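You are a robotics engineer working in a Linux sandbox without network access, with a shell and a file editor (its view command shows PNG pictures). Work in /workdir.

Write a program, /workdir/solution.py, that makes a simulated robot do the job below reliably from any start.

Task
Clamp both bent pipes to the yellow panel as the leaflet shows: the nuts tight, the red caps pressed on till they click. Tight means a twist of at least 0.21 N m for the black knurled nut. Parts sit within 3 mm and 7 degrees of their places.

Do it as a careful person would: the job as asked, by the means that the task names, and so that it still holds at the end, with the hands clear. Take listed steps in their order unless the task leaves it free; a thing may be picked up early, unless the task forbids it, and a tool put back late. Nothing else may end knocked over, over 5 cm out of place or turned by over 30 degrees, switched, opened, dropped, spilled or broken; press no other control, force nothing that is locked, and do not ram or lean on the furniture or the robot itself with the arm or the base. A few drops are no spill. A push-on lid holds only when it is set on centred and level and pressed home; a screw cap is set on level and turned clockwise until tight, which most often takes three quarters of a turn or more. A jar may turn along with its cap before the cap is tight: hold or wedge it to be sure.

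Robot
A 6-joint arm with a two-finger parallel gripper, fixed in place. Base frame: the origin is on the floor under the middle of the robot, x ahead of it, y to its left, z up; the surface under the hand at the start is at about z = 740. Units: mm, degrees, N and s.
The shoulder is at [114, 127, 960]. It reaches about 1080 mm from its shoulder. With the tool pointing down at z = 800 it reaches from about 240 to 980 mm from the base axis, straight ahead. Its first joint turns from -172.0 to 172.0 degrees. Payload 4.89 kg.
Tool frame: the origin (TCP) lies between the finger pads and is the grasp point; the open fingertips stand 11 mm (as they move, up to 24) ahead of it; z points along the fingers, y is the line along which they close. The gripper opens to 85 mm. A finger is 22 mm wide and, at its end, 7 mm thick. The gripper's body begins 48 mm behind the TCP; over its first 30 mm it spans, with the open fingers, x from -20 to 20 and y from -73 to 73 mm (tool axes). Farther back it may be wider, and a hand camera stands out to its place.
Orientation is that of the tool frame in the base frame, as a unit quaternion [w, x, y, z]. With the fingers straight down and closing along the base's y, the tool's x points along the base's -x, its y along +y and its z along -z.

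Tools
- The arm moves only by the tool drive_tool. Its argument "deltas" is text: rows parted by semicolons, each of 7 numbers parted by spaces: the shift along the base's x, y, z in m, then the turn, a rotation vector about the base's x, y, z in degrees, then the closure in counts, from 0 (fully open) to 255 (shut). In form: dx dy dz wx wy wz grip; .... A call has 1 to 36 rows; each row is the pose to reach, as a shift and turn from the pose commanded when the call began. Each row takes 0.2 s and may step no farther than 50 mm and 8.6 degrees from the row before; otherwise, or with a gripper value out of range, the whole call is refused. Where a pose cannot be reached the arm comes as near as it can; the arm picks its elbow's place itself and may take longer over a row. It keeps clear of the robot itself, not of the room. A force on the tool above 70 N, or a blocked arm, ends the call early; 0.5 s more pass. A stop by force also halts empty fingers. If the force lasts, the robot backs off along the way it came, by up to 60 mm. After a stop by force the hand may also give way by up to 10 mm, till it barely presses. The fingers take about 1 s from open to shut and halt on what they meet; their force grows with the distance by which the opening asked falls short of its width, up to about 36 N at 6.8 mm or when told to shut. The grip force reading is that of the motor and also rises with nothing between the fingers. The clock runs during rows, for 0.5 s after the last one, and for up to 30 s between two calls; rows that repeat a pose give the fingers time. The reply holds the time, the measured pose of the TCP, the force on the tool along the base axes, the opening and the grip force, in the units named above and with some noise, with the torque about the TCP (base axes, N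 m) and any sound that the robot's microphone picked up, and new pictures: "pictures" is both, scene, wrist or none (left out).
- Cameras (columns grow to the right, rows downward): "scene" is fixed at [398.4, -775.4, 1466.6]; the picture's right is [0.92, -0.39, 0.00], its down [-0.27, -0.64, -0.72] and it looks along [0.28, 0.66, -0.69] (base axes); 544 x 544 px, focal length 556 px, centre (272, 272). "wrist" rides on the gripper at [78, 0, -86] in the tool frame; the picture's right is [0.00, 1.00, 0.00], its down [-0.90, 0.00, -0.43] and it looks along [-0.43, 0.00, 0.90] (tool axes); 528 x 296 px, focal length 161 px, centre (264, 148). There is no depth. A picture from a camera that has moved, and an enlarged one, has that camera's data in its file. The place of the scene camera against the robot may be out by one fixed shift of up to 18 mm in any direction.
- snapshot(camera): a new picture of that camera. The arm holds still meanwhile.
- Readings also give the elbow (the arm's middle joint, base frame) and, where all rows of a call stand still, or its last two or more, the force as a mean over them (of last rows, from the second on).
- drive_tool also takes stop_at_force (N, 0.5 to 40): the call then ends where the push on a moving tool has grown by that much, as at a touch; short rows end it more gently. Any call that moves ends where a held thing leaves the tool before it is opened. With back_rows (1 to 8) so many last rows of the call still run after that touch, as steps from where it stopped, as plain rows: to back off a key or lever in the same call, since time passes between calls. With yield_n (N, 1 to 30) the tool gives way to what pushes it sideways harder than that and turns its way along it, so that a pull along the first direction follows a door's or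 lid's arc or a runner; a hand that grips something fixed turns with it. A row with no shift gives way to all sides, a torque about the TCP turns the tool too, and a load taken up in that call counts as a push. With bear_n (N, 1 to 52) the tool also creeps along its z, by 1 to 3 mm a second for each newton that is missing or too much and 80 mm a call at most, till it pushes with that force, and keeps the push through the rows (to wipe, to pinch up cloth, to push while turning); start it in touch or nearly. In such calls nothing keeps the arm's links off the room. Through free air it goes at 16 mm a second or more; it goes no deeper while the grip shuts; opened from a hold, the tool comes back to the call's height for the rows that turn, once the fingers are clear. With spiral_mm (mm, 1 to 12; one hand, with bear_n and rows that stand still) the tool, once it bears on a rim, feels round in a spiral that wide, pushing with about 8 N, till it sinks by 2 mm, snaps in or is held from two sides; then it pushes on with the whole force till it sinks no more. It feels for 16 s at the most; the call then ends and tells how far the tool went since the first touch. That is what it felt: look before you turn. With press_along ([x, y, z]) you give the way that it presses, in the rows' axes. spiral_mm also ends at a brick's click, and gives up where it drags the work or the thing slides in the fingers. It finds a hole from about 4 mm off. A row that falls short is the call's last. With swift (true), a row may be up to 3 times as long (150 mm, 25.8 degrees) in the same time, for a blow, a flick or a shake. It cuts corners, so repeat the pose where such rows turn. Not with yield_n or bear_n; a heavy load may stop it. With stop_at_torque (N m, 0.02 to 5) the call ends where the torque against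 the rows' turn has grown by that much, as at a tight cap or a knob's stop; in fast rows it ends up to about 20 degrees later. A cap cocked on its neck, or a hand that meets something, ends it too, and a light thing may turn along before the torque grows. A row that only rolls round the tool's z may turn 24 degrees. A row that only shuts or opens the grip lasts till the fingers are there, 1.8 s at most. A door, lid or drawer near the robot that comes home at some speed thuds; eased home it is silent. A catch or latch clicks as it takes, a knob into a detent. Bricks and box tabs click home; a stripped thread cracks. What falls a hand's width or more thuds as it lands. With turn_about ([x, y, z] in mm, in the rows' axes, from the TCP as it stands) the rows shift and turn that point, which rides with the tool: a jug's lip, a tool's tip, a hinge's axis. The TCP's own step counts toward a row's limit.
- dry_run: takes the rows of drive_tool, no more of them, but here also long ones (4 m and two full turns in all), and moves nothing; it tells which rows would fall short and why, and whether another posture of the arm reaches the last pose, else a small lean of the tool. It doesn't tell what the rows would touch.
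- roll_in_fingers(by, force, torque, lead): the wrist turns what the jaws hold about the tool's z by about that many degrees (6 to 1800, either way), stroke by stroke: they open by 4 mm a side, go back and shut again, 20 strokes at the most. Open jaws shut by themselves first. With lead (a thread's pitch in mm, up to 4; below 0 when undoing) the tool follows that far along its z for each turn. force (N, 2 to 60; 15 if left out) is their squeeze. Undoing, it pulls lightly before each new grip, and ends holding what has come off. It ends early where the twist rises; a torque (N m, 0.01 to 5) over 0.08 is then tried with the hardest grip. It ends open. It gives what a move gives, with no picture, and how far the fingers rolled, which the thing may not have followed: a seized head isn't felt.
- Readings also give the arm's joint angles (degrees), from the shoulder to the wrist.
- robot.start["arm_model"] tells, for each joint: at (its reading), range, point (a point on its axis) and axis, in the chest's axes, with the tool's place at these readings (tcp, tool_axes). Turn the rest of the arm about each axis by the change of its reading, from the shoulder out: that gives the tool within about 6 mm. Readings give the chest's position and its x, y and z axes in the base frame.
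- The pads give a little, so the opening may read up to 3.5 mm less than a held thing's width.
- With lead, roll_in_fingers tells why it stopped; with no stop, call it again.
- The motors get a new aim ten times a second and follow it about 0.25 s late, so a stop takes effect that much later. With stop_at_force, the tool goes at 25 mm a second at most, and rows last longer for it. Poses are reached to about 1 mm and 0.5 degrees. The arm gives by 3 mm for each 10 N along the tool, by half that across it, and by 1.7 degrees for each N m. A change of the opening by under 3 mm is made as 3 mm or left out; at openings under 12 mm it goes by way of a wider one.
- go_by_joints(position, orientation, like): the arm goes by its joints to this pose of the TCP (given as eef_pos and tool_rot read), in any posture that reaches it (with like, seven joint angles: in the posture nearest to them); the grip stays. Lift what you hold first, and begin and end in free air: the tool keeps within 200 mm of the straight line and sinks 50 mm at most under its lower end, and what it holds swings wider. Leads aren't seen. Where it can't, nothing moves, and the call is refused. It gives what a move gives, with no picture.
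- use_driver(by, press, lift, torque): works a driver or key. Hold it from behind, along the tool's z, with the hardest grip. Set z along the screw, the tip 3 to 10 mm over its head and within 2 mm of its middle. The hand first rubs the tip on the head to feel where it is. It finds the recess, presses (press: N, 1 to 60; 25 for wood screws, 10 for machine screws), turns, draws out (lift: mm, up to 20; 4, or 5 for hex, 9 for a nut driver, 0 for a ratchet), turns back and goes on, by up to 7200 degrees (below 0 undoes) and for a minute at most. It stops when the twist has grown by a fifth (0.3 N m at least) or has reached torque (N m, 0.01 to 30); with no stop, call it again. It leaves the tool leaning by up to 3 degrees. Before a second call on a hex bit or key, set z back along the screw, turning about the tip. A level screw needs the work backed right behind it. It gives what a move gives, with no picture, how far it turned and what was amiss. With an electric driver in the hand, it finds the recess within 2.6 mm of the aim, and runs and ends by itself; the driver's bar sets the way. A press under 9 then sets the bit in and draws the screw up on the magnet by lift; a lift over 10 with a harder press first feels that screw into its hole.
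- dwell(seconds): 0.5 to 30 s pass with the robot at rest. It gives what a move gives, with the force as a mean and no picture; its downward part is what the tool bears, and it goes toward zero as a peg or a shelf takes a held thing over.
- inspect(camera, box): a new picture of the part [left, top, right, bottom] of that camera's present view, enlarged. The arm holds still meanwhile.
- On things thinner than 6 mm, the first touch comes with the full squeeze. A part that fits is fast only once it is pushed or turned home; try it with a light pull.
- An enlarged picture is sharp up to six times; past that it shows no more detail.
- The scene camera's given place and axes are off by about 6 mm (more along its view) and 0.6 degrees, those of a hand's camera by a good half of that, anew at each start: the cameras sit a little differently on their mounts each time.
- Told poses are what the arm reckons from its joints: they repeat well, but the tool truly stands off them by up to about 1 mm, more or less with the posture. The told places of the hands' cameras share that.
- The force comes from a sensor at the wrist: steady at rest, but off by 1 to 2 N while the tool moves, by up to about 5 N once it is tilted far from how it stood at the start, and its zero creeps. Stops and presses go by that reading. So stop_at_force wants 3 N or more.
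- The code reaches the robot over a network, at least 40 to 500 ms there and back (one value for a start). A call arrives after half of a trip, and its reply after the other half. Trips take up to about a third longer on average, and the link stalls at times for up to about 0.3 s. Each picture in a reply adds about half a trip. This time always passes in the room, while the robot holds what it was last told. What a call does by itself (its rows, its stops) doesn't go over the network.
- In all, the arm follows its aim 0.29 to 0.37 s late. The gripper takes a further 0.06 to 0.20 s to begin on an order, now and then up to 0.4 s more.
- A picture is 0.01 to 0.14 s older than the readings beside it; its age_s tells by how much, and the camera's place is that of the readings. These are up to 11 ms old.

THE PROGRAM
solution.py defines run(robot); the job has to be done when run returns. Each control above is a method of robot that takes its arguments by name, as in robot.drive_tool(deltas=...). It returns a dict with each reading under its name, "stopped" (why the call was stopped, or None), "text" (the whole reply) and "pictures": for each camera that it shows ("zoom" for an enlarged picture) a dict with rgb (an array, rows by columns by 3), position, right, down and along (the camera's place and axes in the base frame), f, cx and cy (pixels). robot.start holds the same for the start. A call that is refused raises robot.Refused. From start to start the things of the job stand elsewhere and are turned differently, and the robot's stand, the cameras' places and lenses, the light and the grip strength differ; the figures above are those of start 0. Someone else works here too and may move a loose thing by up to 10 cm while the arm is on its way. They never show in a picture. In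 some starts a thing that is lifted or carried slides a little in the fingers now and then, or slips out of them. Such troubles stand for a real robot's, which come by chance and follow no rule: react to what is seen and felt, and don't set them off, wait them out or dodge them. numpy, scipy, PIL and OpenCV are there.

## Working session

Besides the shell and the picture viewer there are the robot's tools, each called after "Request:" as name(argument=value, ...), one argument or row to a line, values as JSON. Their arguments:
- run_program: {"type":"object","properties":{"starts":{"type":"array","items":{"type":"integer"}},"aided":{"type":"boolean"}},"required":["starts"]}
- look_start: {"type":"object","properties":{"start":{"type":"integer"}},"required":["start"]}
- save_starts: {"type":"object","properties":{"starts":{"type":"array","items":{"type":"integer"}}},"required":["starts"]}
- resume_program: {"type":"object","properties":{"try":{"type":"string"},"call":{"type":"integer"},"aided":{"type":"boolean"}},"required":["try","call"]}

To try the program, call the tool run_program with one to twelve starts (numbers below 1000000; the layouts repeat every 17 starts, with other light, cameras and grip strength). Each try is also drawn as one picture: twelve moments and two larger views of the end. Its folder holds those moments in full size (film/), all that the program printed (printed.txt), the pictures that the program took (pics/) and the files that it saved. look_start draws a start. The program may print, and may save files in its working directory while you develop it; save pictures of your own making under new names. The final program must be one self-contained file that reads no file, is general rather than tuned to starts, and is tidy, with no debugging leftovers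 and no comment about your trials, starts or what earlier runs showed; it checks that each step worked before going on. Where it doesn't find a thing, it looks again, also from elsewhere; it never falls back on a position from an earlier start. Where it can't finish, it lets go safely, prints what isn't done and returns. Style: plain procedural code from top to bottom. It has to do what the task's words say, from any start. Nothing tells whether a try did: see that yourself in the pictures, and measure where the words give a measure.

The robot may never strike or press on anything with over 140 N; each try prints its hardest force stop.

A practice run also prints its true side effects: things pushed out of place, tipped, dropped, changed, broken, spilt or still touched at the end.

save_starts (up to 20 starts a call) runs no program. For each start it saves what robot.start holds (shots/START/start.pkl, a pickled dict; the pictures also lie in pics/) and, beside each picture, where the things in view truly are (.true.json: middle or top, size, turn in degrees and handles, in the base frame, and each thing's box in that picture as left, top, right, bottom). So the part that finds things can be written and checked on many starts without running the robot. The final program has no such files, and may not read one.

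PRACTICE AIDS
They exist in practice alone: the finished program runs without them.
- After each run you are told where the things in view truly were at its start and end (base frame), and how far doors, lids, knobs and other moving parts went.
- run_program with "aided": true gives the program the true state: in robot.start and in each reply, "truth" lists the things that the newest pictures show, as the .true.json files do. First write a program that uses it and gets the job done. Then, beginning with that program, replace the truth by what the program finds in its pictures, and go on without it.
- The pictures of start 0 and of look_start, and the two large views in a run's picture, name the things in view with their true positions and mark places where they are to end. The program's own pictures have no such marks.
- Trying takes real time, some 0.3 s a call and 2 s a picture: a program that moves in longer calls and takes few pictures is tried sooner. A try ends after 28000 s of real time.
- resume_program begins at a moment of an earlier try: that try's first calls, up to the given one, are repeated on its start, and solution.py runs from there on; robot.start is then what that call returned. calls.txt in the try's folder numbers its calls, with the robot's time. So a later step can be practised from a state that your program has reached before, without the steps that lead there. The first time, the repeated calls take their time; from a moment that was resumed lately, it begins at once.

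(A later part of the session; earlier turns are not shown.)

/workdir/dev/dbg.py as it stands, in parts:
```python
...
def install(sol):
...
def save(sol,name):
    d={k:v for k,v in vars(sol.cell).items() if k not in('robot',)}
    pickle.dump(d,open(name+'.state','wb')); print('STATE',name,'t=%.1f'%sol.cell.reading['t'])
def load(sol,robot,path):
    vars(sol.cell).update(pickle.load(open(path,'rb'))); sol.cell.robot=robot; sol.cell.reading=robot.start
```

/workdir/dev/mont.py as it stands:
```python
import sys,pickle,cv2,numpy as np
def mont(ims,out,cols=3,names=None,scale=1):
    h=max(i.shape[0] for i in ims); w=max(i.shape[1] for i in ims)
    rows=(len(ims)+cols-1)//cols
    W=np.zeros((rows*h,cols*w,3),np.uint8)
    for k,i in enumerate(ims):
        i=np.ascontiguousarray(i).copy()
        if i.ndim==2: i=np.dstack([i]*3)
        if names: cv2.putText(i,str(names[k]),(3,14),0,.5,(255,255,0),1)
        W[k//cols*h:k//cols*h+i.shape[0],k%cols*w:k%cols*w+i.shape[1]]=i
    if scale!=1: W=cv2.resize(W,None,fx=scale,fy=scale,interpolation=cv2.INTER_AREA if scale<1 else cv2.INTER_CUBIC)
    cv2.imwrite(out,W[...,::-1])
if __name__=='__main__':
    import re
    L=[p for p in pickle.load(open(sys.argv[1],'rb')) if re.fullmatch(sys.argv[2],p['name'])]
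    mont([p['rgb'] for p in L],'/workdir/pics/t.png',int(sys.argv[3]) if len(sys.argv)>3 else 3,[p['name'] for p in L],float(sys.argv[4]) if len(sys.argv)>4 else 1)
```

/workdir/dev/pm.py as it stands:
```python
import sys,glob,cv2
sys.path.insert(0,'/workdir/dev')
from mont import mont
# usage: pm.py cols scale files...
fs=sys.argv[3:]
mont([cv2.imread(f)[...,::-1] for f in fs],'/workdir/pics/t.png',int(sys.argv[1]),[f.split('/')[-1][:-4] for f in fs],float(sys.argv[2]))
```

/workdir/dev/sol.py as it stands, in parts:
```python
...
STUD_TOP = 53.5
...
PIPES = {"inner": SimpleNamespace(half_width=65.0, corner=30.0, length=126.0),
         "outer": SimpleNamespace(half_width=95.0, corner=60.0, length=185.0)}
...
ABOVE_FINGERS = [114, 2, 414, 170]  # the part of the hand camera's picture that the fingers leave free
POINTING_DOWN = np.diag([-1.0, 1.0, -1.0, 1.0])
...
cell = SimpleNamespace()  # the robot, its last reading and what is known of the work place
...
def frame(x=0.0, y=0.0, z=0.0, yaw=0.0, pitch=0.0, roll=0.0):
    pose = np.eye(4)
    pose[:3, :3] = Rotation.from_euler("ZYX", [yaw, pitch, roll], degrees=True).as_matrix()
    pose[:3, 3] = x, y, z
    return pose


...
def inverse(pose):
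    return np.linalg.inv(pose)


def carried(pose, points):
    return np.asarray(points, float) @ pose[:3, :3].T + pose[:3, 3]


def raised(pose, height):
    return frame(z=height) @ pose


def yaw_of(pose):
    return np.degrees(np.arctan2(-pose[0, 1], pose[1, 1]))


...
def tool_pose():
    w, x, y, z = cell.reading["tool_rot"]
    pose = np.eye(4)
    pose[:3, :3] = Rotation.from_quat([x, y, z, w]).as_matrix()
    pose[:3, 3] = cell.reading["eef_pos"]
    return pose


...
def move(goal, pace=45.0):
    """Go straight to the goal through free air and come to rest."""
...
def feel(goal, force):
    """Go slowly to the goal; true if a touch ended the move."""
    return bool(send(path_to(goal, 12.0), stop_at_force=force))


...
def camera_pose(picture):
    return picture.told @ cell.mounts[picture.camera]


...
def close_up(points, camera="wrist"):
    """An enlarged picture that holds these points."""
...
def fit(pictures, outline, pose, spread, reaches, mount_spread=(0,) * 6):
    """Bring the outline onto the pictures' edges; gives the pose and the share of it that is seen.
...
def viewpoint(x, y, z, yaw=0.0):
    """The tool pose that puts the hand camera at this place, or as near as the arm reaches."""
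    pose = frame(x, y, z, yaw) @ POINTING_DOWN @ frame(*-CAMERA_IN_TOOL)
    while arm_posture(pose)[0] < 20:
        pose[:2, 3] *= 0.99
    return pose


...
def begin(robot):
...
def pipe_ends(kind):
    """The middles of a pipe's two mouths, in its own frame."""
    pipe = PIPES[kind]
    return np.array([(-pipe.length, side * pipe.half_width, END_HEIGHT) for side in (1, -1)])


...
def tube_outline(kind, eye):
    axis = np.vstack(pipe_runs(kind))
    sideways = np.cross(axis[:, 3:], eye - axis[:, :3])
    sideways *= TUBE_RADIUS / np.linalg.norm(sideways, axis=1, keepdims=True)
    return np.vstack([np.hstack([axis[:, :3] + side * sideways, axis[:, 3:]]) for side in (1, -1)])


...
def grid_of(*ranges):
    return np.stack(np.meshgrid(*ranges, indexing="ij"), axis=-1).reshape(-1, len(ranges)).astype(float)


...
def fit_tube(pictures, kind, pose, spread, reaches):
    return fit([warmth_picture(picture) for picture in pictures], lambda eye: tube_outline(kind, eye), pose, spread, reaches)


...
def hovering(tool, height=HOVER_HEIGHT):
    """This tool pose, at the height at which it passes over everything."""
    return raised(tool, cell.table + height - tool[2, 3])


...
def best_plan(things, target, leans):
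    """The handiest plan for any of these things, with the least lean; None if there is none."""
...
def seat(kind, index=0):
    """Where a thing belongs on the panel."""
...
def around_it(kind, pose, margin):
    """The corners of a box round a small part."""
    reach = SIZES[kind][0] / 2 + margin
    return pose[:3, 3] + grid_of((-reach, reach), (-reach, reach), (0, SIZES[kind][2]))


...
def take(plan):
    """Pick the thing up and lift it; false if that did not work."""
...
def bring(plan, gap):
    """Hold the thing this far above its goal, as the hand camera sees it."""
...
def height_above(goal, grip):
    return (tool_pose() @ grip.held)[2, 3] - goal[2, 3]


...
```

```bash
cd /workdir; cat runs/014_start0/printed.txt
```

```text
STATE s0 t=43.4
  43.4 PLAN lower 0 56.00 0.00 
  55.6 look lower 0.83 1.00 [ 0.19 -0.04] [n001]
  63.2 gripped 56.00 34.90 [0.2, -0.3, 0.1] 
  69.9 in hand lower 0.87 [-0.2  -0.12  0.25] [ 0.01  0.   -0.07] [n002]
  74.7 down True -0.45 [0.4, 0.5, 0.4] [-0.07, 0.09, 0.02] 
  79.4 check lower 0.84 [-0.37 -0.21  0.  ] [ 0.    0.   -0.02] [n003]
STATE lower0 t=79.4
  79.4 PLAN lower 1 56.00 0.00 
  83.3 look lower 0.85 1.00 [ 0.09 -0.07] [n004]
  91.1 gripped 56.00 35.50 [0.5, 0.8, -0.2] 
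  98.6 in hand lower 0.85 [-0.28 -0.23  0.17] [-0.02  0.05  0.05] [n005]
 103.3 down True -0.17 [0.9, 0.6, 0.3] [-0.11, 0.11, 0.02] 
 107.8 check lower 0.87 [-0.13 -0.38  0.  ] [ 0.  0. -0.] [n006]
STATE lower1 t=107.8
 107.8 PLAN lower 2 30.00 0.00 
 113.2 look lower 0.82 0.99 [-0.07 -0.42] [n007]
 120.7 gripped 30.10 36.40 [0.4, 0.8, -0.5] 
 128.4 in hand lower 0.98 [-0.31 -0.43  0.49] [-0.03 -0.37  0.03] [n008]
 133.0 down True -0.79 [1.0, 0.6, 0.3] [-0.08, 0.06, 0.01] 
 137.7 check lower 0.72 [-0.37 -0.09  0.  ] [ 0.   0.  -0.1] [n009]
STATE lower2 t=137.7
 137.7 PLAN outer 0 15.00 0.00 
 142.3 look outer 0.60 [3.34 0.43] [n010]
 142.3 mouth 0.88 [-1.63 -0.06] [n011]
 149.5 gripped 15.00 35.20 [0.7, -0.1, 0.2] 
 160.0 in hand outer 0.76 [ 0.21 -0.04 -1.55] [-1.42  0.1  -0.21] [n012]
 163.3 down True 3.81 [-0.3, -0.1, -2.6] [0.08, 0.14, 0.01] 
 168.5 check outer 0.70 [-0.2   1.04  1.8 ] [-0.15  1.12  0.03] [n013]
STATE outer0 t=168.5
 168.5 PLAN inner 0 15.00 0.00 
 173.2 look inner 0.72 [ 2.2  -0.19] [n014]
 173.2 mouth 0.89 [-1.87 -0.76] [n015]
 180.8 gripped 14.70 34.80 [0.3, 0.4, -0.2] 
 190.9 in hand inner 0.64 [0.95 0.14 1.47] [-0.89  0.63  0.76] [n016]
 194.2 down True 2.55 [0.1, 0.3, -1.0] [-0.08, 0.1, -0.01] 
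 198.7 check inner 0.51 [ 1.31 -0.38  1.22] [ 0.39 -1.5  -0.45] [n017]
STATE inner0 t=198.7
 198.7 PLAN upper 0 56.00 0.00 
 204.1 look upper 0.86 1.00 [0.   0.53] [n018]
 211.8 gripped 56.00 35.60 [0.1, 0.2, 0.7] 
 218.8 in hand upper 0.96 [0.43 0.19 0.15] [ 0.05 -0.17 -0.03] [n019]
 222.5 down True 5.75 [1.0, 0.4, 2.2] [-0.1, 0.1, -0.01] 
 227.0 check upper 0.28 [0.72 0.31 0.  ] [ 0.    0.   -0.07] [n020]
STATE upper0 t=227.0
 227.0 PLAN upper 1 56.00 0.00 
 231.4 look upper 0.80 1.00 [0.32 0.15] [n021]
 239.2 gripped 56.00 34.80 [0.3, 0.3, 0.5] 
 246.3 in hand upper 0.92 [-0.13  0.5   0.29] [-0.09  0.09  0.12] [n022]
 250.0 down True 6.81 [0.3, 1.3, 2.1] [-0.17, 0.02, 0.0] 
 255.0 check upper 0.31 [0.45 0.3  0.  ] [ 0.    0.   -0.06] [n023]
STATE upper1 t=255.0
 255.0 PLAN upper 2 30.00 0.00 
 258.7 look upper 0.81 1.00 [-0.04  0.37] [n024]
 265.8 gripped 30.10 35.60 [0.6, 0.3, 0.5] 
 272.3 in hand upper 1.00 [-0.28  0.71  0.02] [-0.02 -0.58  0.1 ] [n025]
 276.4 down True -0.33 [0.2, 0.6, 2.0] [-0.08, 0.03, 0.01] 
 281.8 check upper 0.71 [-0.48 -0.07  0.  ] [0.   0.   0.47] [n026]
STATE upper2 t=281.8
 281.8 PLAN plate 0 56.00 0.00 
 285.7 look plate 0.91 0.99 [-0.41 -0.04] [n027]
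 293.6 gripped 56.00 35.20 [0.2, 0.6, 1.0] 
 300.5 in hand plate 1.00 [-0.32  0.06 -0.17] [ 0.03  0.19 -0.06] [n028]
 303.7 down True 9.87 [0.2, 0.8, -0.5] [-0.14, 0.02, 0.01] 
 307.8 check plate 0.46 [-0.68 -1.44  0.  ] [0.  0.  0.4] [n029]
STATE plate0 t=307.8
 307.8 PLAN plate 1 56.00 0.00 
 312.2 look plate 0.92 1.00 [ 0.69 -0.32] [n030]
 320.0 gripped 56.00 35.50 [-0.3, 1.0, 0.8] 
 327.1 in hand plate 0.73 [-0.64 -0.12 -0.15] [-0.01  0.95  0.02] [n031]
 330.2 down True 8.96 [0.3, -0.5, -0.5] [-0.12, 0.04, 0.01] 
 334.6 check plate 0.49 [-0.61 -1.72  0.  ] [ 0.   0.  -0.1] [n032]
STATE plate1 t=334.6
 334.6 PLAN plate 2 36.00 0.00 
 337.7 look plate 0.92 1.00 [0.56 0.03] [n033]
 344.9 gripped 36.00 36.20 [-0.2, 0.7, 0.8] 
 351.4 in hand plate 0.85 [-0.69  0.24 -0.24] [ 0.04  0.34 -0.01] [n034]
 354.8 down False -2.06 [-0.5, 0.8, 5.2] [-0.09, 0.07, 0.0] 
 361.6 check plate 0.69 [-0.36 -0.14  0.  ] [ 0.    0.   -0.54] [n035]
STATE plate2 t=361.6
```

```bash
cd /workdir/runs/014_start0 && python3 ../../dev/pm.py 3 1.2 n003* n012* n013* n016* n017* n019* n020* n023* n026* n028* n029* n035*
```

```text
Traceback (most recent call last):
  File "/workdir/runs/014_start0/../../dev/pm.py", line 6, in <module>
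    mont([cv2.imread(f)[...,::-1] for f in fs],'/workdir/pics/t.png',int(sys.argv[1]),[f.split('/')[-1][:-4] for f in fs],float(sys.argv[2]))
          ~~~~~~~~~~~~~^^^^^^^^^^
TypeError: 'NoneType' object is not subscriptable
```

View /workdir/pics/t.png

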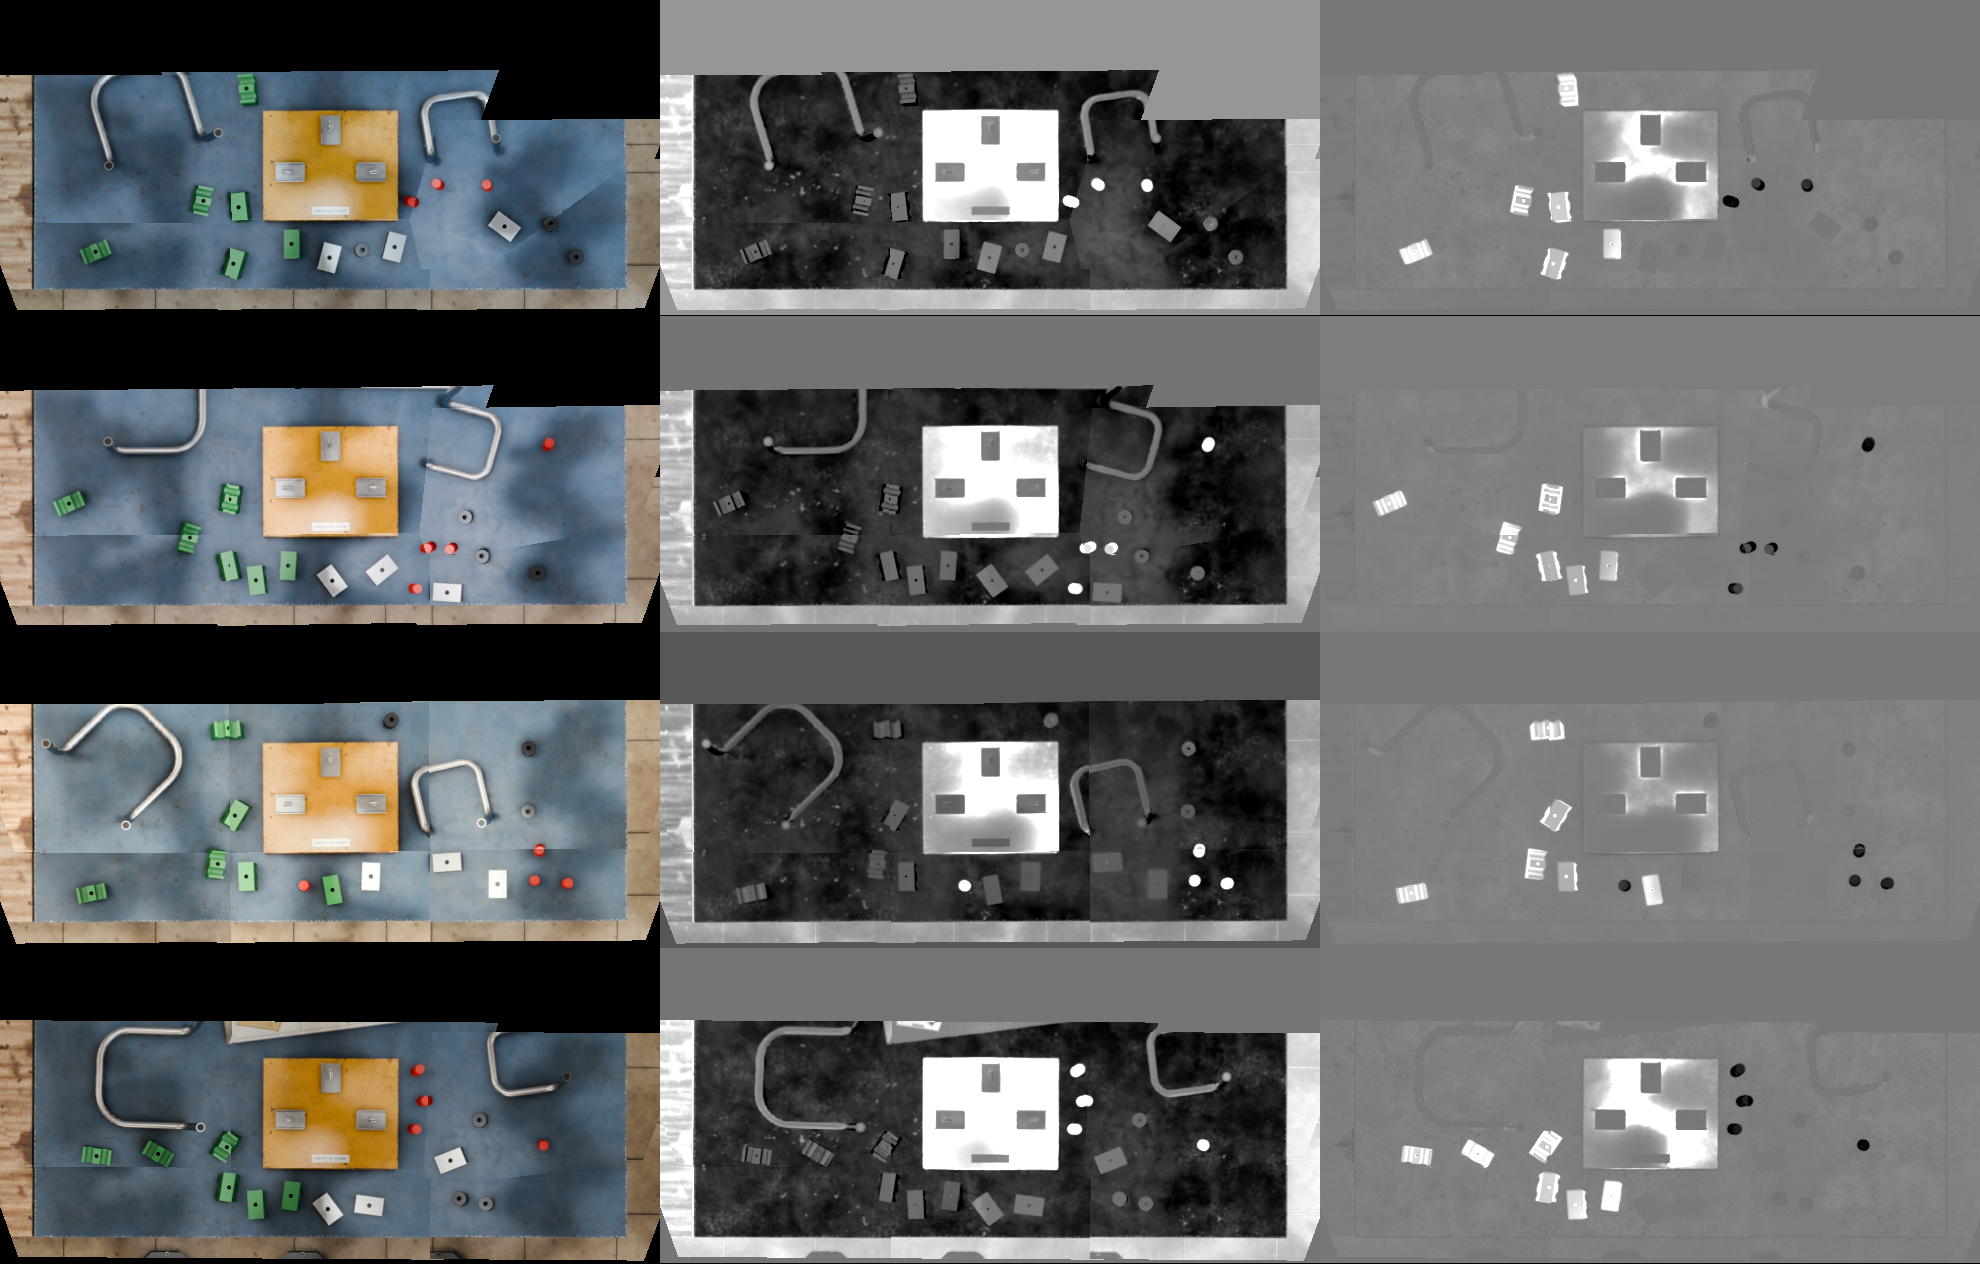

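```bash
cd /workdir && cat > dev/nv.py <<'E'
import sys,glob,cv2
sys.path.insert(0,'/workdir/dev')
from mont import mont
# nv.py run cols scale n n n
d=glob.glob(f'/workdir/runs/{sys.argv[1]}')[0]
fs=[glob.glob(f'{d}/n{int(n):03d}*.jpg')[0] for n in sys.argv[4:]]
mont([cv2.imread(f)[...,::-1] for f in fs],'/workdir/pics/t.png',int(sys.argv[2]),[f.split('/')[-1][:-4] for f in fs],float(sys.argv[3]))
E
python3 dev/nv.py '014*' 3 1.1 3 12 13 16 17 19 20 23 26 28 29 35
```

```text
(no output)
```

View /workdir/pics/t.png

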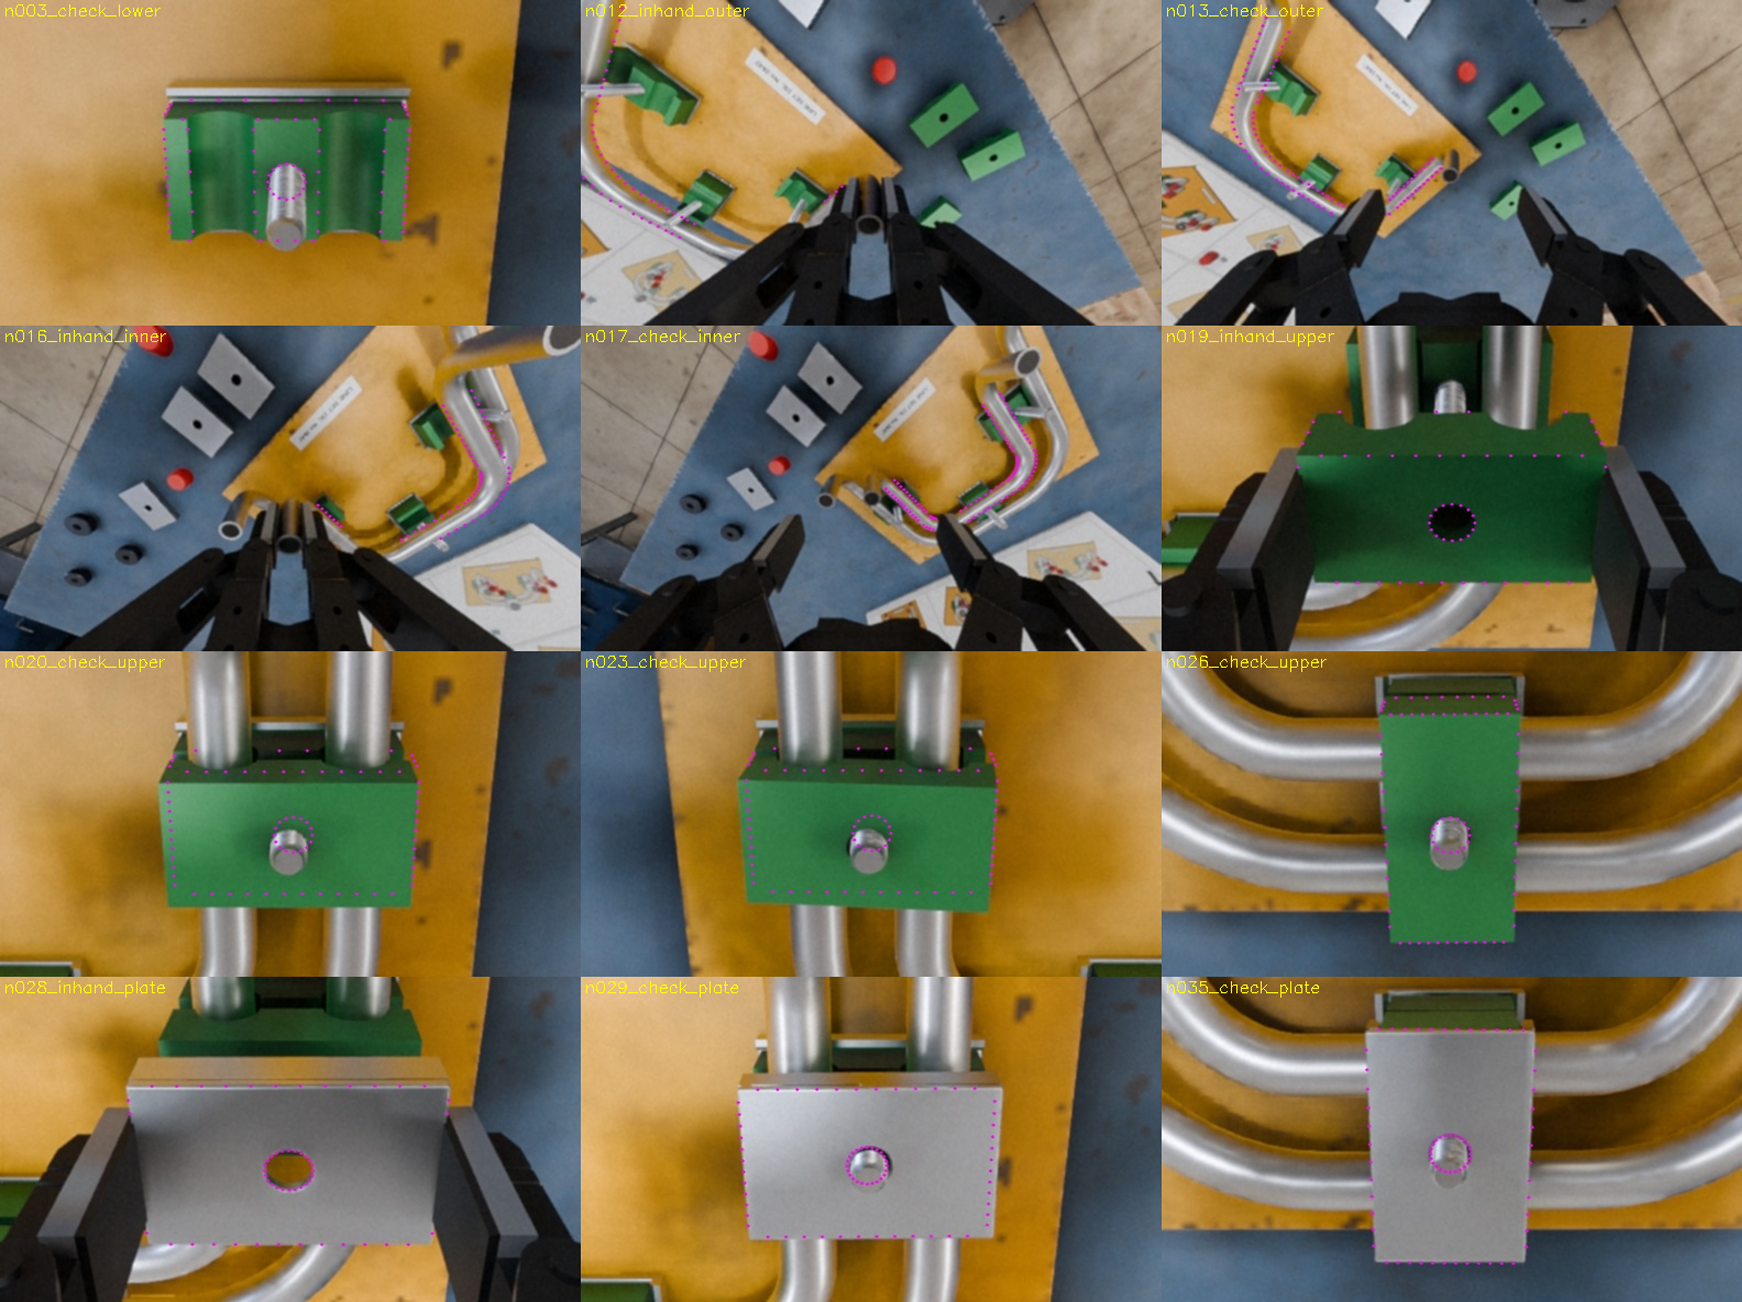

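```bash
cd /workdir && head -3 runs/014_start0/calls.txt | cut -c1-200; grep -n -E "137\.[0-9]|168\.[0-9]|198\.[0-9]|281\.[0-9]|361\.[0-9]" runs/014_start0/calls.txt | cut -c1-100; cat > solution.py <<'E'
import sys; sys.path.insert(0,'/workdir/dev')
import sol,dbg
from sol import *
note=dbg.install(sol)
def run(robot):
    begin(robot); dbg.load(sol,robot,'/workdir/runs/014_start0/lower2.state'); cell.start=pickle.load(open('/workdir/shots/0/start.pkl','rb'))
    seen={}
    for kind in ('outer','inner','upper','plate','nut','cap'):
        t=[x for x in cell.loose if x.kind==kind][0]
        c=t.pose[:3,3] if kind not in PIPES else carried(t.pose,(-70,0,0))
        move(viewpoint(c[0]-20,c[1],cell.table+230))
        r=robot.inspect(camera='wrist',box=ABOVE_FINGERS)
        print(kind,t.pose[:3,3],yaw_of(t.pose))
        for q in r.get('truth') or []:
            k=str({a:b for a,b in q.items() if 'box' not in a})
            if k not in seen: seen[k]=1; print('   ',k)
    move(viewpoint(*carried(cell.panel,(-20,0,230))))
    r=robot.inspect(camera='wrist',box=ABOVE_FINGERS); print(cell.panel[:3,3],r.get('truth'))
import pickle
E
```

```text
1 2.5 s drive_tool
2 2.6 s snapshot
3 4.5 s drive_tool
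80:80 137.7 s drive_tool
81:81 137.8 s inspect
100:100 168.5 s drive_tool
101:101 168.5 s snapshot
120:120 198.7 s drive_tool
121:121 198.8 s snapshot
171:171 281.8 s drive_tool
172:172 281.8 s inspect
223:223 361.6 s drive_tool
224:224 361.7 s inspect
```

Request:
resume_program(
  try="014_start0",
  call=81,
  aided=true,
)

```text
start 0: the program crashed; ended at 138 s after 0 calls; force stops 0; side effects: none; picture: runs/015_start0/film.png
truly, at the start (base frame, mm): 
truly, at the end (base frame, mm): 
Traceback (most recent call last):
  File "solution.py", line 6, in run
    begin(robot); dbg.load(sol,robot,'/workdir/runs/014_start0/lower2.state'); cell.start=pickle.load(open('/workdir/shots/0/start.pkl','rb'))
    ~~~~~^^^^^^^
  File "/workdir/dev/sol.py", line 474, in begin
    cell.camera_in_tool = inverse(tool_pose()) @ as_picture(robot.start["pictures"]["wrist"], "wrist").told
                                                            ~~~~~~~~~~~~~~~~~~~~~~~^^^^^^^^^
KeyError: 'wrist'
```

```bash
cd /workdir && python3 - <<'E'
s=open('solution.py').read()
s=s.replace("begin(robot); dbg.load(sol,robot,'/workdir/runs/014_start0/lower2.state'); cell.start=pickle.load(open('/workdir/shots/0/start.pkl','rb'))","dbg.load(sol,robot,'/workdir/runs/014_start0/lower2.state')")
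open('solution.py','w').write(s)
s=open('dev/dbg.py').read()
s=s.replace("; sol.cell.reading=robot.start","")
open('dev/dbg.py','w').write(s)
E
```

```text
(no output)
```

Request:
resume_program(
  try="014_start0",
  call=81,
  aided=true,
)

```text
start 0: the program ran to its end; ended at 157 s after 14 calls; force stops 0; side effects: none; picture: runs/016_start0/film.png
truly, at the start (base frame, mm): 
truly, at the end (base frame, mm): 
outer [921.36 215.08 747.36] 2.171480598701239
inner [ 806.87 -392.44  747.36] -10.522481567616927
upper [582.46 111.7  739.86] 168.76959303260068
plate [ 601.61 -111.45  739.86] 2.5301780426897453
nut [ 557.59 -370.09  739.86] -0.0
cap [ 536.15 -136.1   739.86] -0.0
[767.9  -77.41 751.86] []
```

```bash
cd /workdir && cat > solution.py <<'E'
import sys,pickle; sys.path.insert(0,'/workdir/dev')
import sol,dbg
from sol import *
note=dbg.install(sol)
def run(robot):
    dbg.load(sol,robot,'/workdir/runs/014_start0/plate2.state')
    for kind in PIPES:
      for end in pipe_ends(kind):
        m=seat(kind)@frame(*end); P=[]
        for yaw in (0,90,-90):
            move(raised(m@frame(yaw=yaw)@POINTING_DOWN,55)); P.append(close_up(m[:3,3]+grid_of((-20,20),(-20,20),[0])))
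        pose,sup=fit(P,mouth_outline,m,(5,5,5,0,0,0),(6,4,2,1,.5))
        note(kind,sup,(inverse(cell.panel)@pose)[:3,3],(inverse(cell.panel)@m)[:3,3],picture=(P[0],mouth_outline,pose))
    for kind in ('plate',):
        m=seat(kind,2); P=[]
        for yaw in (0,90,-90):
            move(hovering(m@frame(yaw=yaw)@POINTING_DOWN)); P.append(close_up(around_it(kind,m,20)))
        pose,sup=fit(P,plate_outline,m,(5,5,5,0,0,3),(4,2,1,.5))
        note(kind,sup,(inverse(cell.panel)@pose)[:3,3],(inverse(cell.panel)@m)[:3,3],picture=(P[0],plate_outline,pose))
    # nut on stud 2
    pl=best_plan([x for x in cell.loose if x.kind=='nut'],seat('nut',2),(0,))
    print(take(pl)); print(bring(pl,cell.panel[2,3]+STUD_TOP+6-pl.goal[2,3]))
    hit=feel(raised(pl.goal,-4)@inverse(pl.grip.held),5)
    note('down',hit,height_above(pl.goal,pl.grip),cell.reading['ft_force'],cell.reading['ft_torque'])
    cell.plan=pl; dbg.save(sol,'nut')
    note('x',picture=(close_up(around_it('nut',tool_pose()@pl.grip.held,15)),None,None))
    for k in range(3):
        cell.reading=robot.roll_in_fingers(by=1800,force=20,torque=0.3,lead=1.25)
        print(cell.reading['text']); print({k:v for k,v in cell.reading.items() if k not in('text','pictures')})
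        note('rolled',height_above(pl.goal,pl.grip),picture=(close_up(around_it('nut',tool_pose()@pl.grip.held,15)),None,None))
E
```

```text
(no output)
```

Request:
resume_program(
  try="014_start0",
  call=224,
)

```text
start 0: the program ran to its end; ended at 621 s after 55 calls; force stops 0; side effects: none; picture: runs/017_start0/film.png
truly, at the start (base frame, mm): 
truly, at the end (base frame, mm): green clamp shell middle [755.0, 2.0, 763.0], turned -90.0 degrees; green clamp shell middle [756.0, 2.0, 789.0], turned -92.0 degrees; steel cover plate middle [755.0, -157.0, 795.0], turned 90.0 degrees; green clamp shell middle [755.0, -157.0, 763.0], turned -90.0 degrees; green clamp shell middle [755.0, -158.0, 789.0], turned 89.0 degrees; steel cover plate middle [838.0, -77.0, 786.0], turned 0.0 degrees; green clamp shell middle [838.0, -77.0, 763.0], turned -180.0 degrees; green clamp shell middle [838.0, -77.0, 781.0], turned 0.0 degrees; steel cover plate middle [756.0, 2.0, 795.0], turned 87.0 degrees; large bent pipe middle [763.0, -76.0, 801.0], turned -90.0 degrees; small bent pipe middle [762.0, -79.0, 801.0], turned -90.0 degrees; black knurled nut middle [623.0, -380.0, 748.0], turned 17.0 degrees; black knurled nut middle [838.0, -78.0, 799.0], turned 180.0 degrees; black knurled nut middle [559.0, -371.0, 748.0], turned 105.0 degrees; red pipe cap middle [606.0, -26.0, 749.0], turned 111.0 degrees; red pipe cap middle [537.0, -136.0, 749.0], turned -56.0 degrees
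rolled: 1070.0
strokes: 7
{'stopped': None, 't': 519.5, 'eef_pos': [837.6, -77.5, 820.0], 'tool_rot': [0.006, 0.997, 0.083, -0.001], 'ft_force': [-0.1, 1.4, 0.3], 'mean force': [-0.11, 1.28, 0.36], 'ft_torque': [-0.19, 0.0, 0.01], 'grip_width': 44.4, 'grasp_force': 0.0, 'joint angles': [-15.3, 48.9, 0.0, 68.0, 117.0, 90.7, 155.2], 'elbow': [371.1, -78.2, 1239.0], 'chest position': [0.2, 0.0, 959.9], 'chest axes': [[1.0, 0.0, 0.0], [0.0, 1.0, 0.0], [0.0, 0.0, 1.0]], 'fingers rolled': 1070.0, 'strokes': 7}
 519.5 rolled 0.91 [n009]
t: 585.4
eef_pos: [838.2, -77.5, 817.1]
tool_rot: [-0.001, 0.996, 0.084, -0.001]
ft_force: [0.0, 1.1, 0.1]
mean force: [0.38, 0.65, 0.1]
ft_torque: [-0.15, 0.0, 0.0]
grip_width: 44.4
grasp_force: 0.2
joint angles: [-15.6, 49.2, 0.0, 67.8, 116.9, 90.0, 154.8]
elbow: [372.0, -80.0, 1238.0]
chest position: [0.2, 0.0, 959.9]
chest axes: [[1.0, 0.0, 0.0], [0.0, 1.0, 0.0], [0.0, 0.0, 1.0]]
fingers rolled: 900.0
strokes: 6
{'stopped': None, 't': 585.4, 'eef_pos': [838.2, -77.5, 817.1], 'tool_rot': [-0.001, 0.996, 0.084, -0.001], 'ft_force': [0.0, 1.1, 0.1], 'mean force': [0.38, 0.65, 0.1], 'ft_torque': [-0.15, 0.0, 0.0], 'grip_width': 44.4, 'grasp_force': 0.2, 'joint angles': [-15.6, 49.2, 0.0, 67.8, 116.9, 90.0, 154.8], 'elbow': [372.0, -80.0, 1238.0], 'chest position': [0.2, 0.0, 959.9], 'chest axes': [[1.0, 0.0, 0.0], [0.0, 1.0, 0.0], [0.0, 0.0, 1.0]], 'fingers rolled': 900.0, 'strokes': 6}
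 585.4 rolled -2.00 [n010]
t: 620.9
eef_pos: [838.0, -77.8, 816.4]
tool_rot: [-0.001, 0.277, 0.961, -0.001]
ft_force: [0.1, 1.0, 0.2]
mean force: [0.15, 1.09, 0.07]
ft_torque: [-0.15, 0.0, 0.0]
grip_width: 44.4
grasp_force: 0.0
joint angles: [-15.5, 49.3, 0.0, 67.8, 116.9, 90.2, 16.6]
elbow: [372.1, -78.8, 1236.8]
chest position: [0.2, 0.0, 959.9]
chest axes: [[1.0, 0.0, 0.0], [0.0, 1.0, 0.0], [0.0, 0.0, 1.0]]
fingers rolled: 201.0
strokes: 4
stopped: the twist at the wrist rose to the torque asked for
{'stopped': 'the twist at the wrist rose to the torque asked for', 't': 620.9, 'eef_pos': [838.0, -77.8, 816.4], 'tool_rot': [-0.001, 0.277, 0.961, -0.001], 'ft_force': [0.1, 1.0, 0.2], 'mean force': [0.15, 1.09, 0.07], 'ft_torque': [-0.15, 0.0, 0.0], 'grip_width': 44.4, 'grasp_force': 0.0, 'joint angles': [-15.5, 49.3, 0.0, 67.8, 116.9, 90.2, 16.6], 'elbow': [372.1, -78.8, 1236.8], 'chest position': [0.2, 0.0, 959.9], 'chest axes': [[1.0, 0.0, 0.0], [0.0, 1.0, 0.0], [0.0, 0.0, 1.0]], 'fingers rolled': 201.0, 'strokes': 4}
 620.9 rolled -2.70 [n011]
```

```bash
cd /workdir && grep -v "^{" runs/017_start0/printed.txt | cut -c1-600
```

```text
 373.9 inner 0.90 [-68.07  63.29  87.29] [-70.7  65.   81.3] [n001]
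 387.8 inner 0.95 [-67.2  -66.69  87.67] [-70.7 -65.   81.3] [n002]
 401.7 outer 0.79 [-95.86  95.25  87.61] [-99.7  95.   81.3] [n003]
 415.6 outer 0.19 [-98.71 -94.73  83.34] [-99.7 -95.   81.3] [n004]
 429.5 plate 0.70 [70.44 -0.1  30.65] [70.3 -0.  31.6] [n005]
 435.2 look nut 0.72 0.66 [ 1.27 -0.93] [n006]
 442.5 gripped 30.10 35.90 [0.2, 0.5, 0.6] 
True
 450.2 in hand nut 0.66 [-0.19  0.34 -0.11] [-0.01  0.79 -0.  ] [n007]
True
 453.1 down True 5.81 [0.1, 0.6, 1.4] [-0.13, 0.04, -0.01] 
STATE nut t=453.1
 453.1 x [n008]
t: 519.5
eef_pos: [837.6, -77.5, 820.0]
tool_rot: [0.006, 0.997, 0.083, -0.001]
ft_force: [-0.1, 1.4, 0.3]
mean force: [-0.11, 1.28, 0.36]
ft_torque: [-0.19, 0.0, 0.01]
grip_width: 44.4
grasp_force: 0.0
joint angles: [-15.3, 48.9, 0.0, 68.0, 117.0, 90.7, 155.2]
elbow: [371.1, -78.2, 1239.0]
chest position: [0.2, 0.0, 959.9]
chest axes: [[1.0, 0.0, 0.0], [0.0, 1.0, 0.0], [0.0, 0.0, 1.0]]
fingers rolled: 1070.0
strokes: 7
 519.5 rolled 0.91 [n009]
t: 585.4
eef_pos: [838.2, -77.5, 817.1]
tool_rot: [-0.001, 0.996, 0.084, -0.001]
ft_force: [0.0, 1.1, 0.1]
mean force: [0.38, 0.65, 0.1]
ft_torque: [-0.15, 0.0, 0.0]
grip_width: 44.4
grasp_force: 0.2
joint angles: [-15.6, 49.2, 0.0, 67.8, 116.9, 90.0, 154.8]
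elbow: [372.0, -80.0, 1238.0]
chest position: [0.2, 0.0, 959.9]
chest axes: [[1.0, 0.0, 0.0], [0.0, 1.0, 0.0], [0.0, 0.0, 1.0]]
fingers rolled: 900.0
strokes: 6
 585.4 rolled -2.00 [n010]
t: 620.9
eef_pos: [838.0, -77.8, 816.4]
tool_rot: [-0.001, 0.277, 0.961, -0.001]
ft_force: [0.1, 1.0, 0.2]
mean force: [0.15, 1.09, 0.07]
ft_torque: [-0.15, 0.0, 0.0]
grip_width: 44.4
grasp_force: 0.0
joint angles: [-15.5, 49.3, 0.0, 67.8, 116.9, 90.2, 16.6]
elbow: [372.1, -78.8, 1236.8]
chest position: [0.2, 0.0, 959.9]
chest axes: [[1.0, 0.0, 0.0], [0.0, 1.0, 0.0], [0.0, 0.0, 1.0]]
fingers rolled: 201.0
strokes: 4
stopped: the twist at the wrist rose to the torque asked for
 620.9 rolled -2.70 [n011]
```

```bash
cd /workdir && python3 dev/nv.py '017*' 4 0.9 1 3 4 6 7 8 9 11; tail -8 runs/017_start0/calls.txt
```

```text
272 453.1 s drive_tool
273 453.1 s inspect
274 519.5 s roll_in_fingers
275 519.6 s inspect
276 585.4 s roll_in_fingers
277 585.4 s inspect
278 620.9 s roll_in_fingers
279 621.0 s inspect
```

View /workdir/pics/t.png

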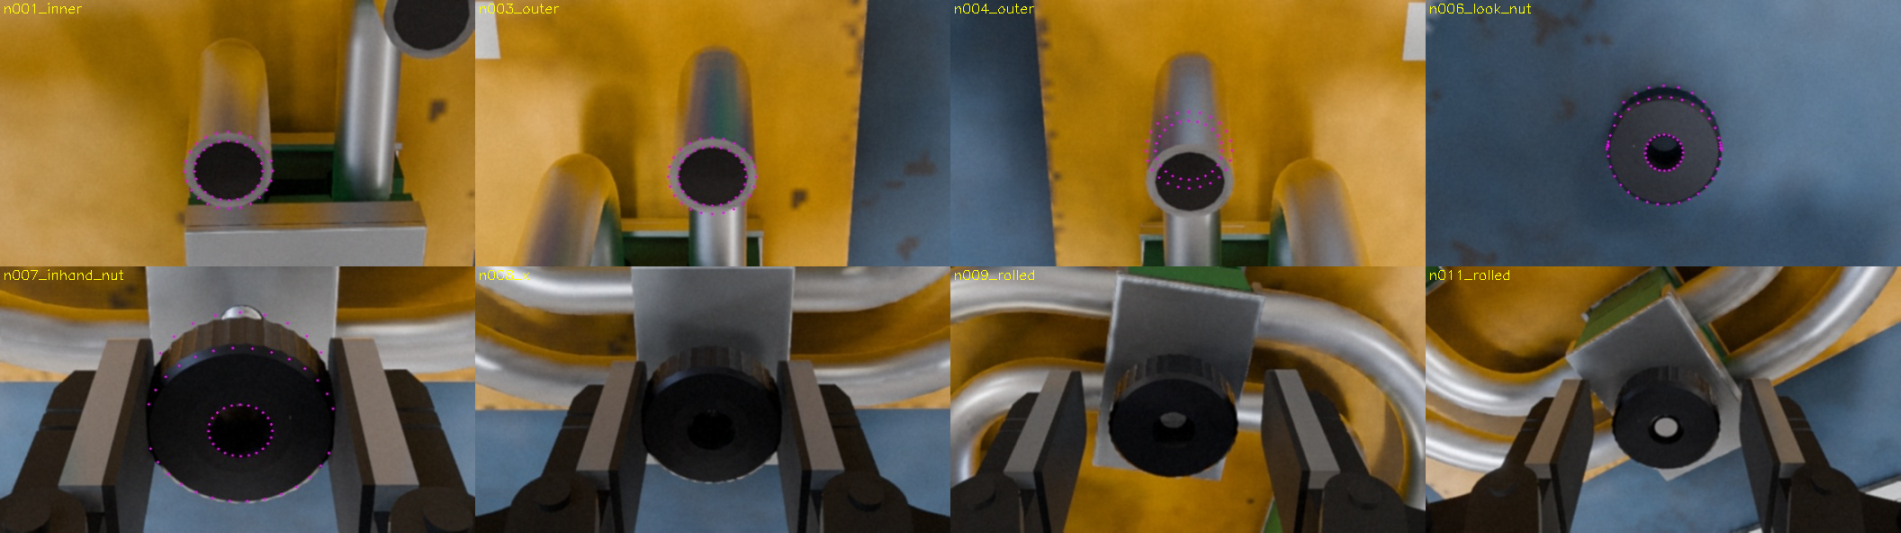

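```bash
cd /workdir && cat > solution.py <<'E'
import sys,pickle; sys.path.insert(0,'/workdir/dev')
import sol,dbg
from sol import *
note=dbg.install(sol)
def run(robot):
    dbg.load(sol,robot,'/workdir/runs/014_start0/lower2.state')
    for t in [x for x in cell.loose if x.kind in PIPES]:
      kind=t.kind; M=[]
      for end in pipe_ends(kind):
        m=t.pose@frame(*end); P=[]
        for yaw in (0,90,-90):
            move(raised(m@frame(yaw=yaw)@POINTING_DOWN,55)); P.append(close_up(m[:3,3]+grid_of((-20,20),(-20,20),[0])))
        pose,sup=fit(P,mouth_outline,m,(5,5,5,0,0,0),(6,4,2,1,.5))
        note(kind,sup,pose[:3,3],pose[2,3]-cell.table-7.5,picture=(P[0],mouth_outline,pose)); M.append(pose[:3,3])
        move(viewpoint(*m[:2,3],cell.table+200,yaw_of(m))); p=close_up(m[:3,3]+grid_of((-20,20),(-20,20),[0]))
        q,sup=fit([p],mouth_outline,pose,(3,3,5,0,0,0),(2,1,.5,.3)); note('nadir',sup,q[:3,3]-pose[:3,3],picture=(p,mouth_outline,q))
      d=M[0]-M[1]; yaw=np.degrees(np.arctan2(-d[0],d[1])); print('width',np.linalg.norm(d),'yaw',yaw,yaw_of(t.pose))
      mid=(M[0]+M[1])/2; L=PIPES[kind].length; w=PIPES[kind].half_width
      pose=frame(mid[0],mid[1],cell.table+7.5,yaw)@frame(L)
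      for name,spot in (('bow',(0,0,0)),('left',(-80,w,0)),('right',(-80,-w,0))):
        c=carried(pose,spot); move(viewpoint(c[0],c[1],cell.table+200,yaw)); p=close_up(c+grid_of((-25,25),(-25,25),[0]))
        q,sup=fit_tube([p],kind,pose,(5,0,0,0,0,0) if name=='bow' else (0,5,0,0,0,0),(4,3,2,1.5))
        note(name,sup,(inverse(pose)@q)[:3,3],camera_pose(p)[:2,3]-c[:2],picture=(p,lambda e:tube_outline(kind,e),q))
E
```

```text
(no output)
```

Request:
resume_program(
  try="014_start0",
  call=81,
)

```text
start 0: the program ran to its end; ended at 219 s after 48 calls; force stops 0; side effects: none; picture: runs/018_start0/film.png
truly, at the start (base frame, mm): 
truly, at the end (base frame, mm): 
 150.6 inner 0.99 [ 695.55 -306.1   807.77] 60.41 [n001]
 154.2 nadir 1.00 [-0.04  0.14  0.5 ] [n002]
 166.5 inner 0.85 [ 670.96 -433.45  807.88] 60.52 [n003]
 170.1 nadir 1.00 [-0.04 -0.23  0.41] [n004]
width 129.70562567148428 yaw -10.931329349201691 -10.522481567616927
 172.1 bow 0.38 [-0.67  0.    0.  ] [-18.7   12.42] [n005]
 173.7 left 0.56 [ 0.   -0.41  0.  ] [7.53 0.33] [n006]
 176.3 right 0.50 [-0.   -0.42  0.  ] [ 8.59 -0.09] [n007]
 192.1 outer 0.73 [734.34 302.74 807.72] 60.36 [n008]
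 195.7 nadir 1.00 [0.01 0.13 0.78] [n009]
 209.1 outer 0.78 [742.67 112.99 807.9 ] 60.54 [n010]
 212.7 nadir 1.00 [-0.31  0.29  0.41] [n011]
width 189.9298648845575 yaw 2.5115099053916423 2.171480598701239
 214.7 bow 0.52 [ 0.22 -0.    0.  ] [-70.07 -15.5 ] [n012]
 216.5 left 0.60 [-0.   -0.48  0.  ] [-10.39  -4.7 ] [n013]
 218.7 right 0.50 [0.   0.71 0.  ] [7.19 1.02] [n014]
```

```bash
cd /workdir && python3 dev/nv.py '018*' 4 0.9 1 2 5 6 8 9 12 13
```

```text
(no output)
```

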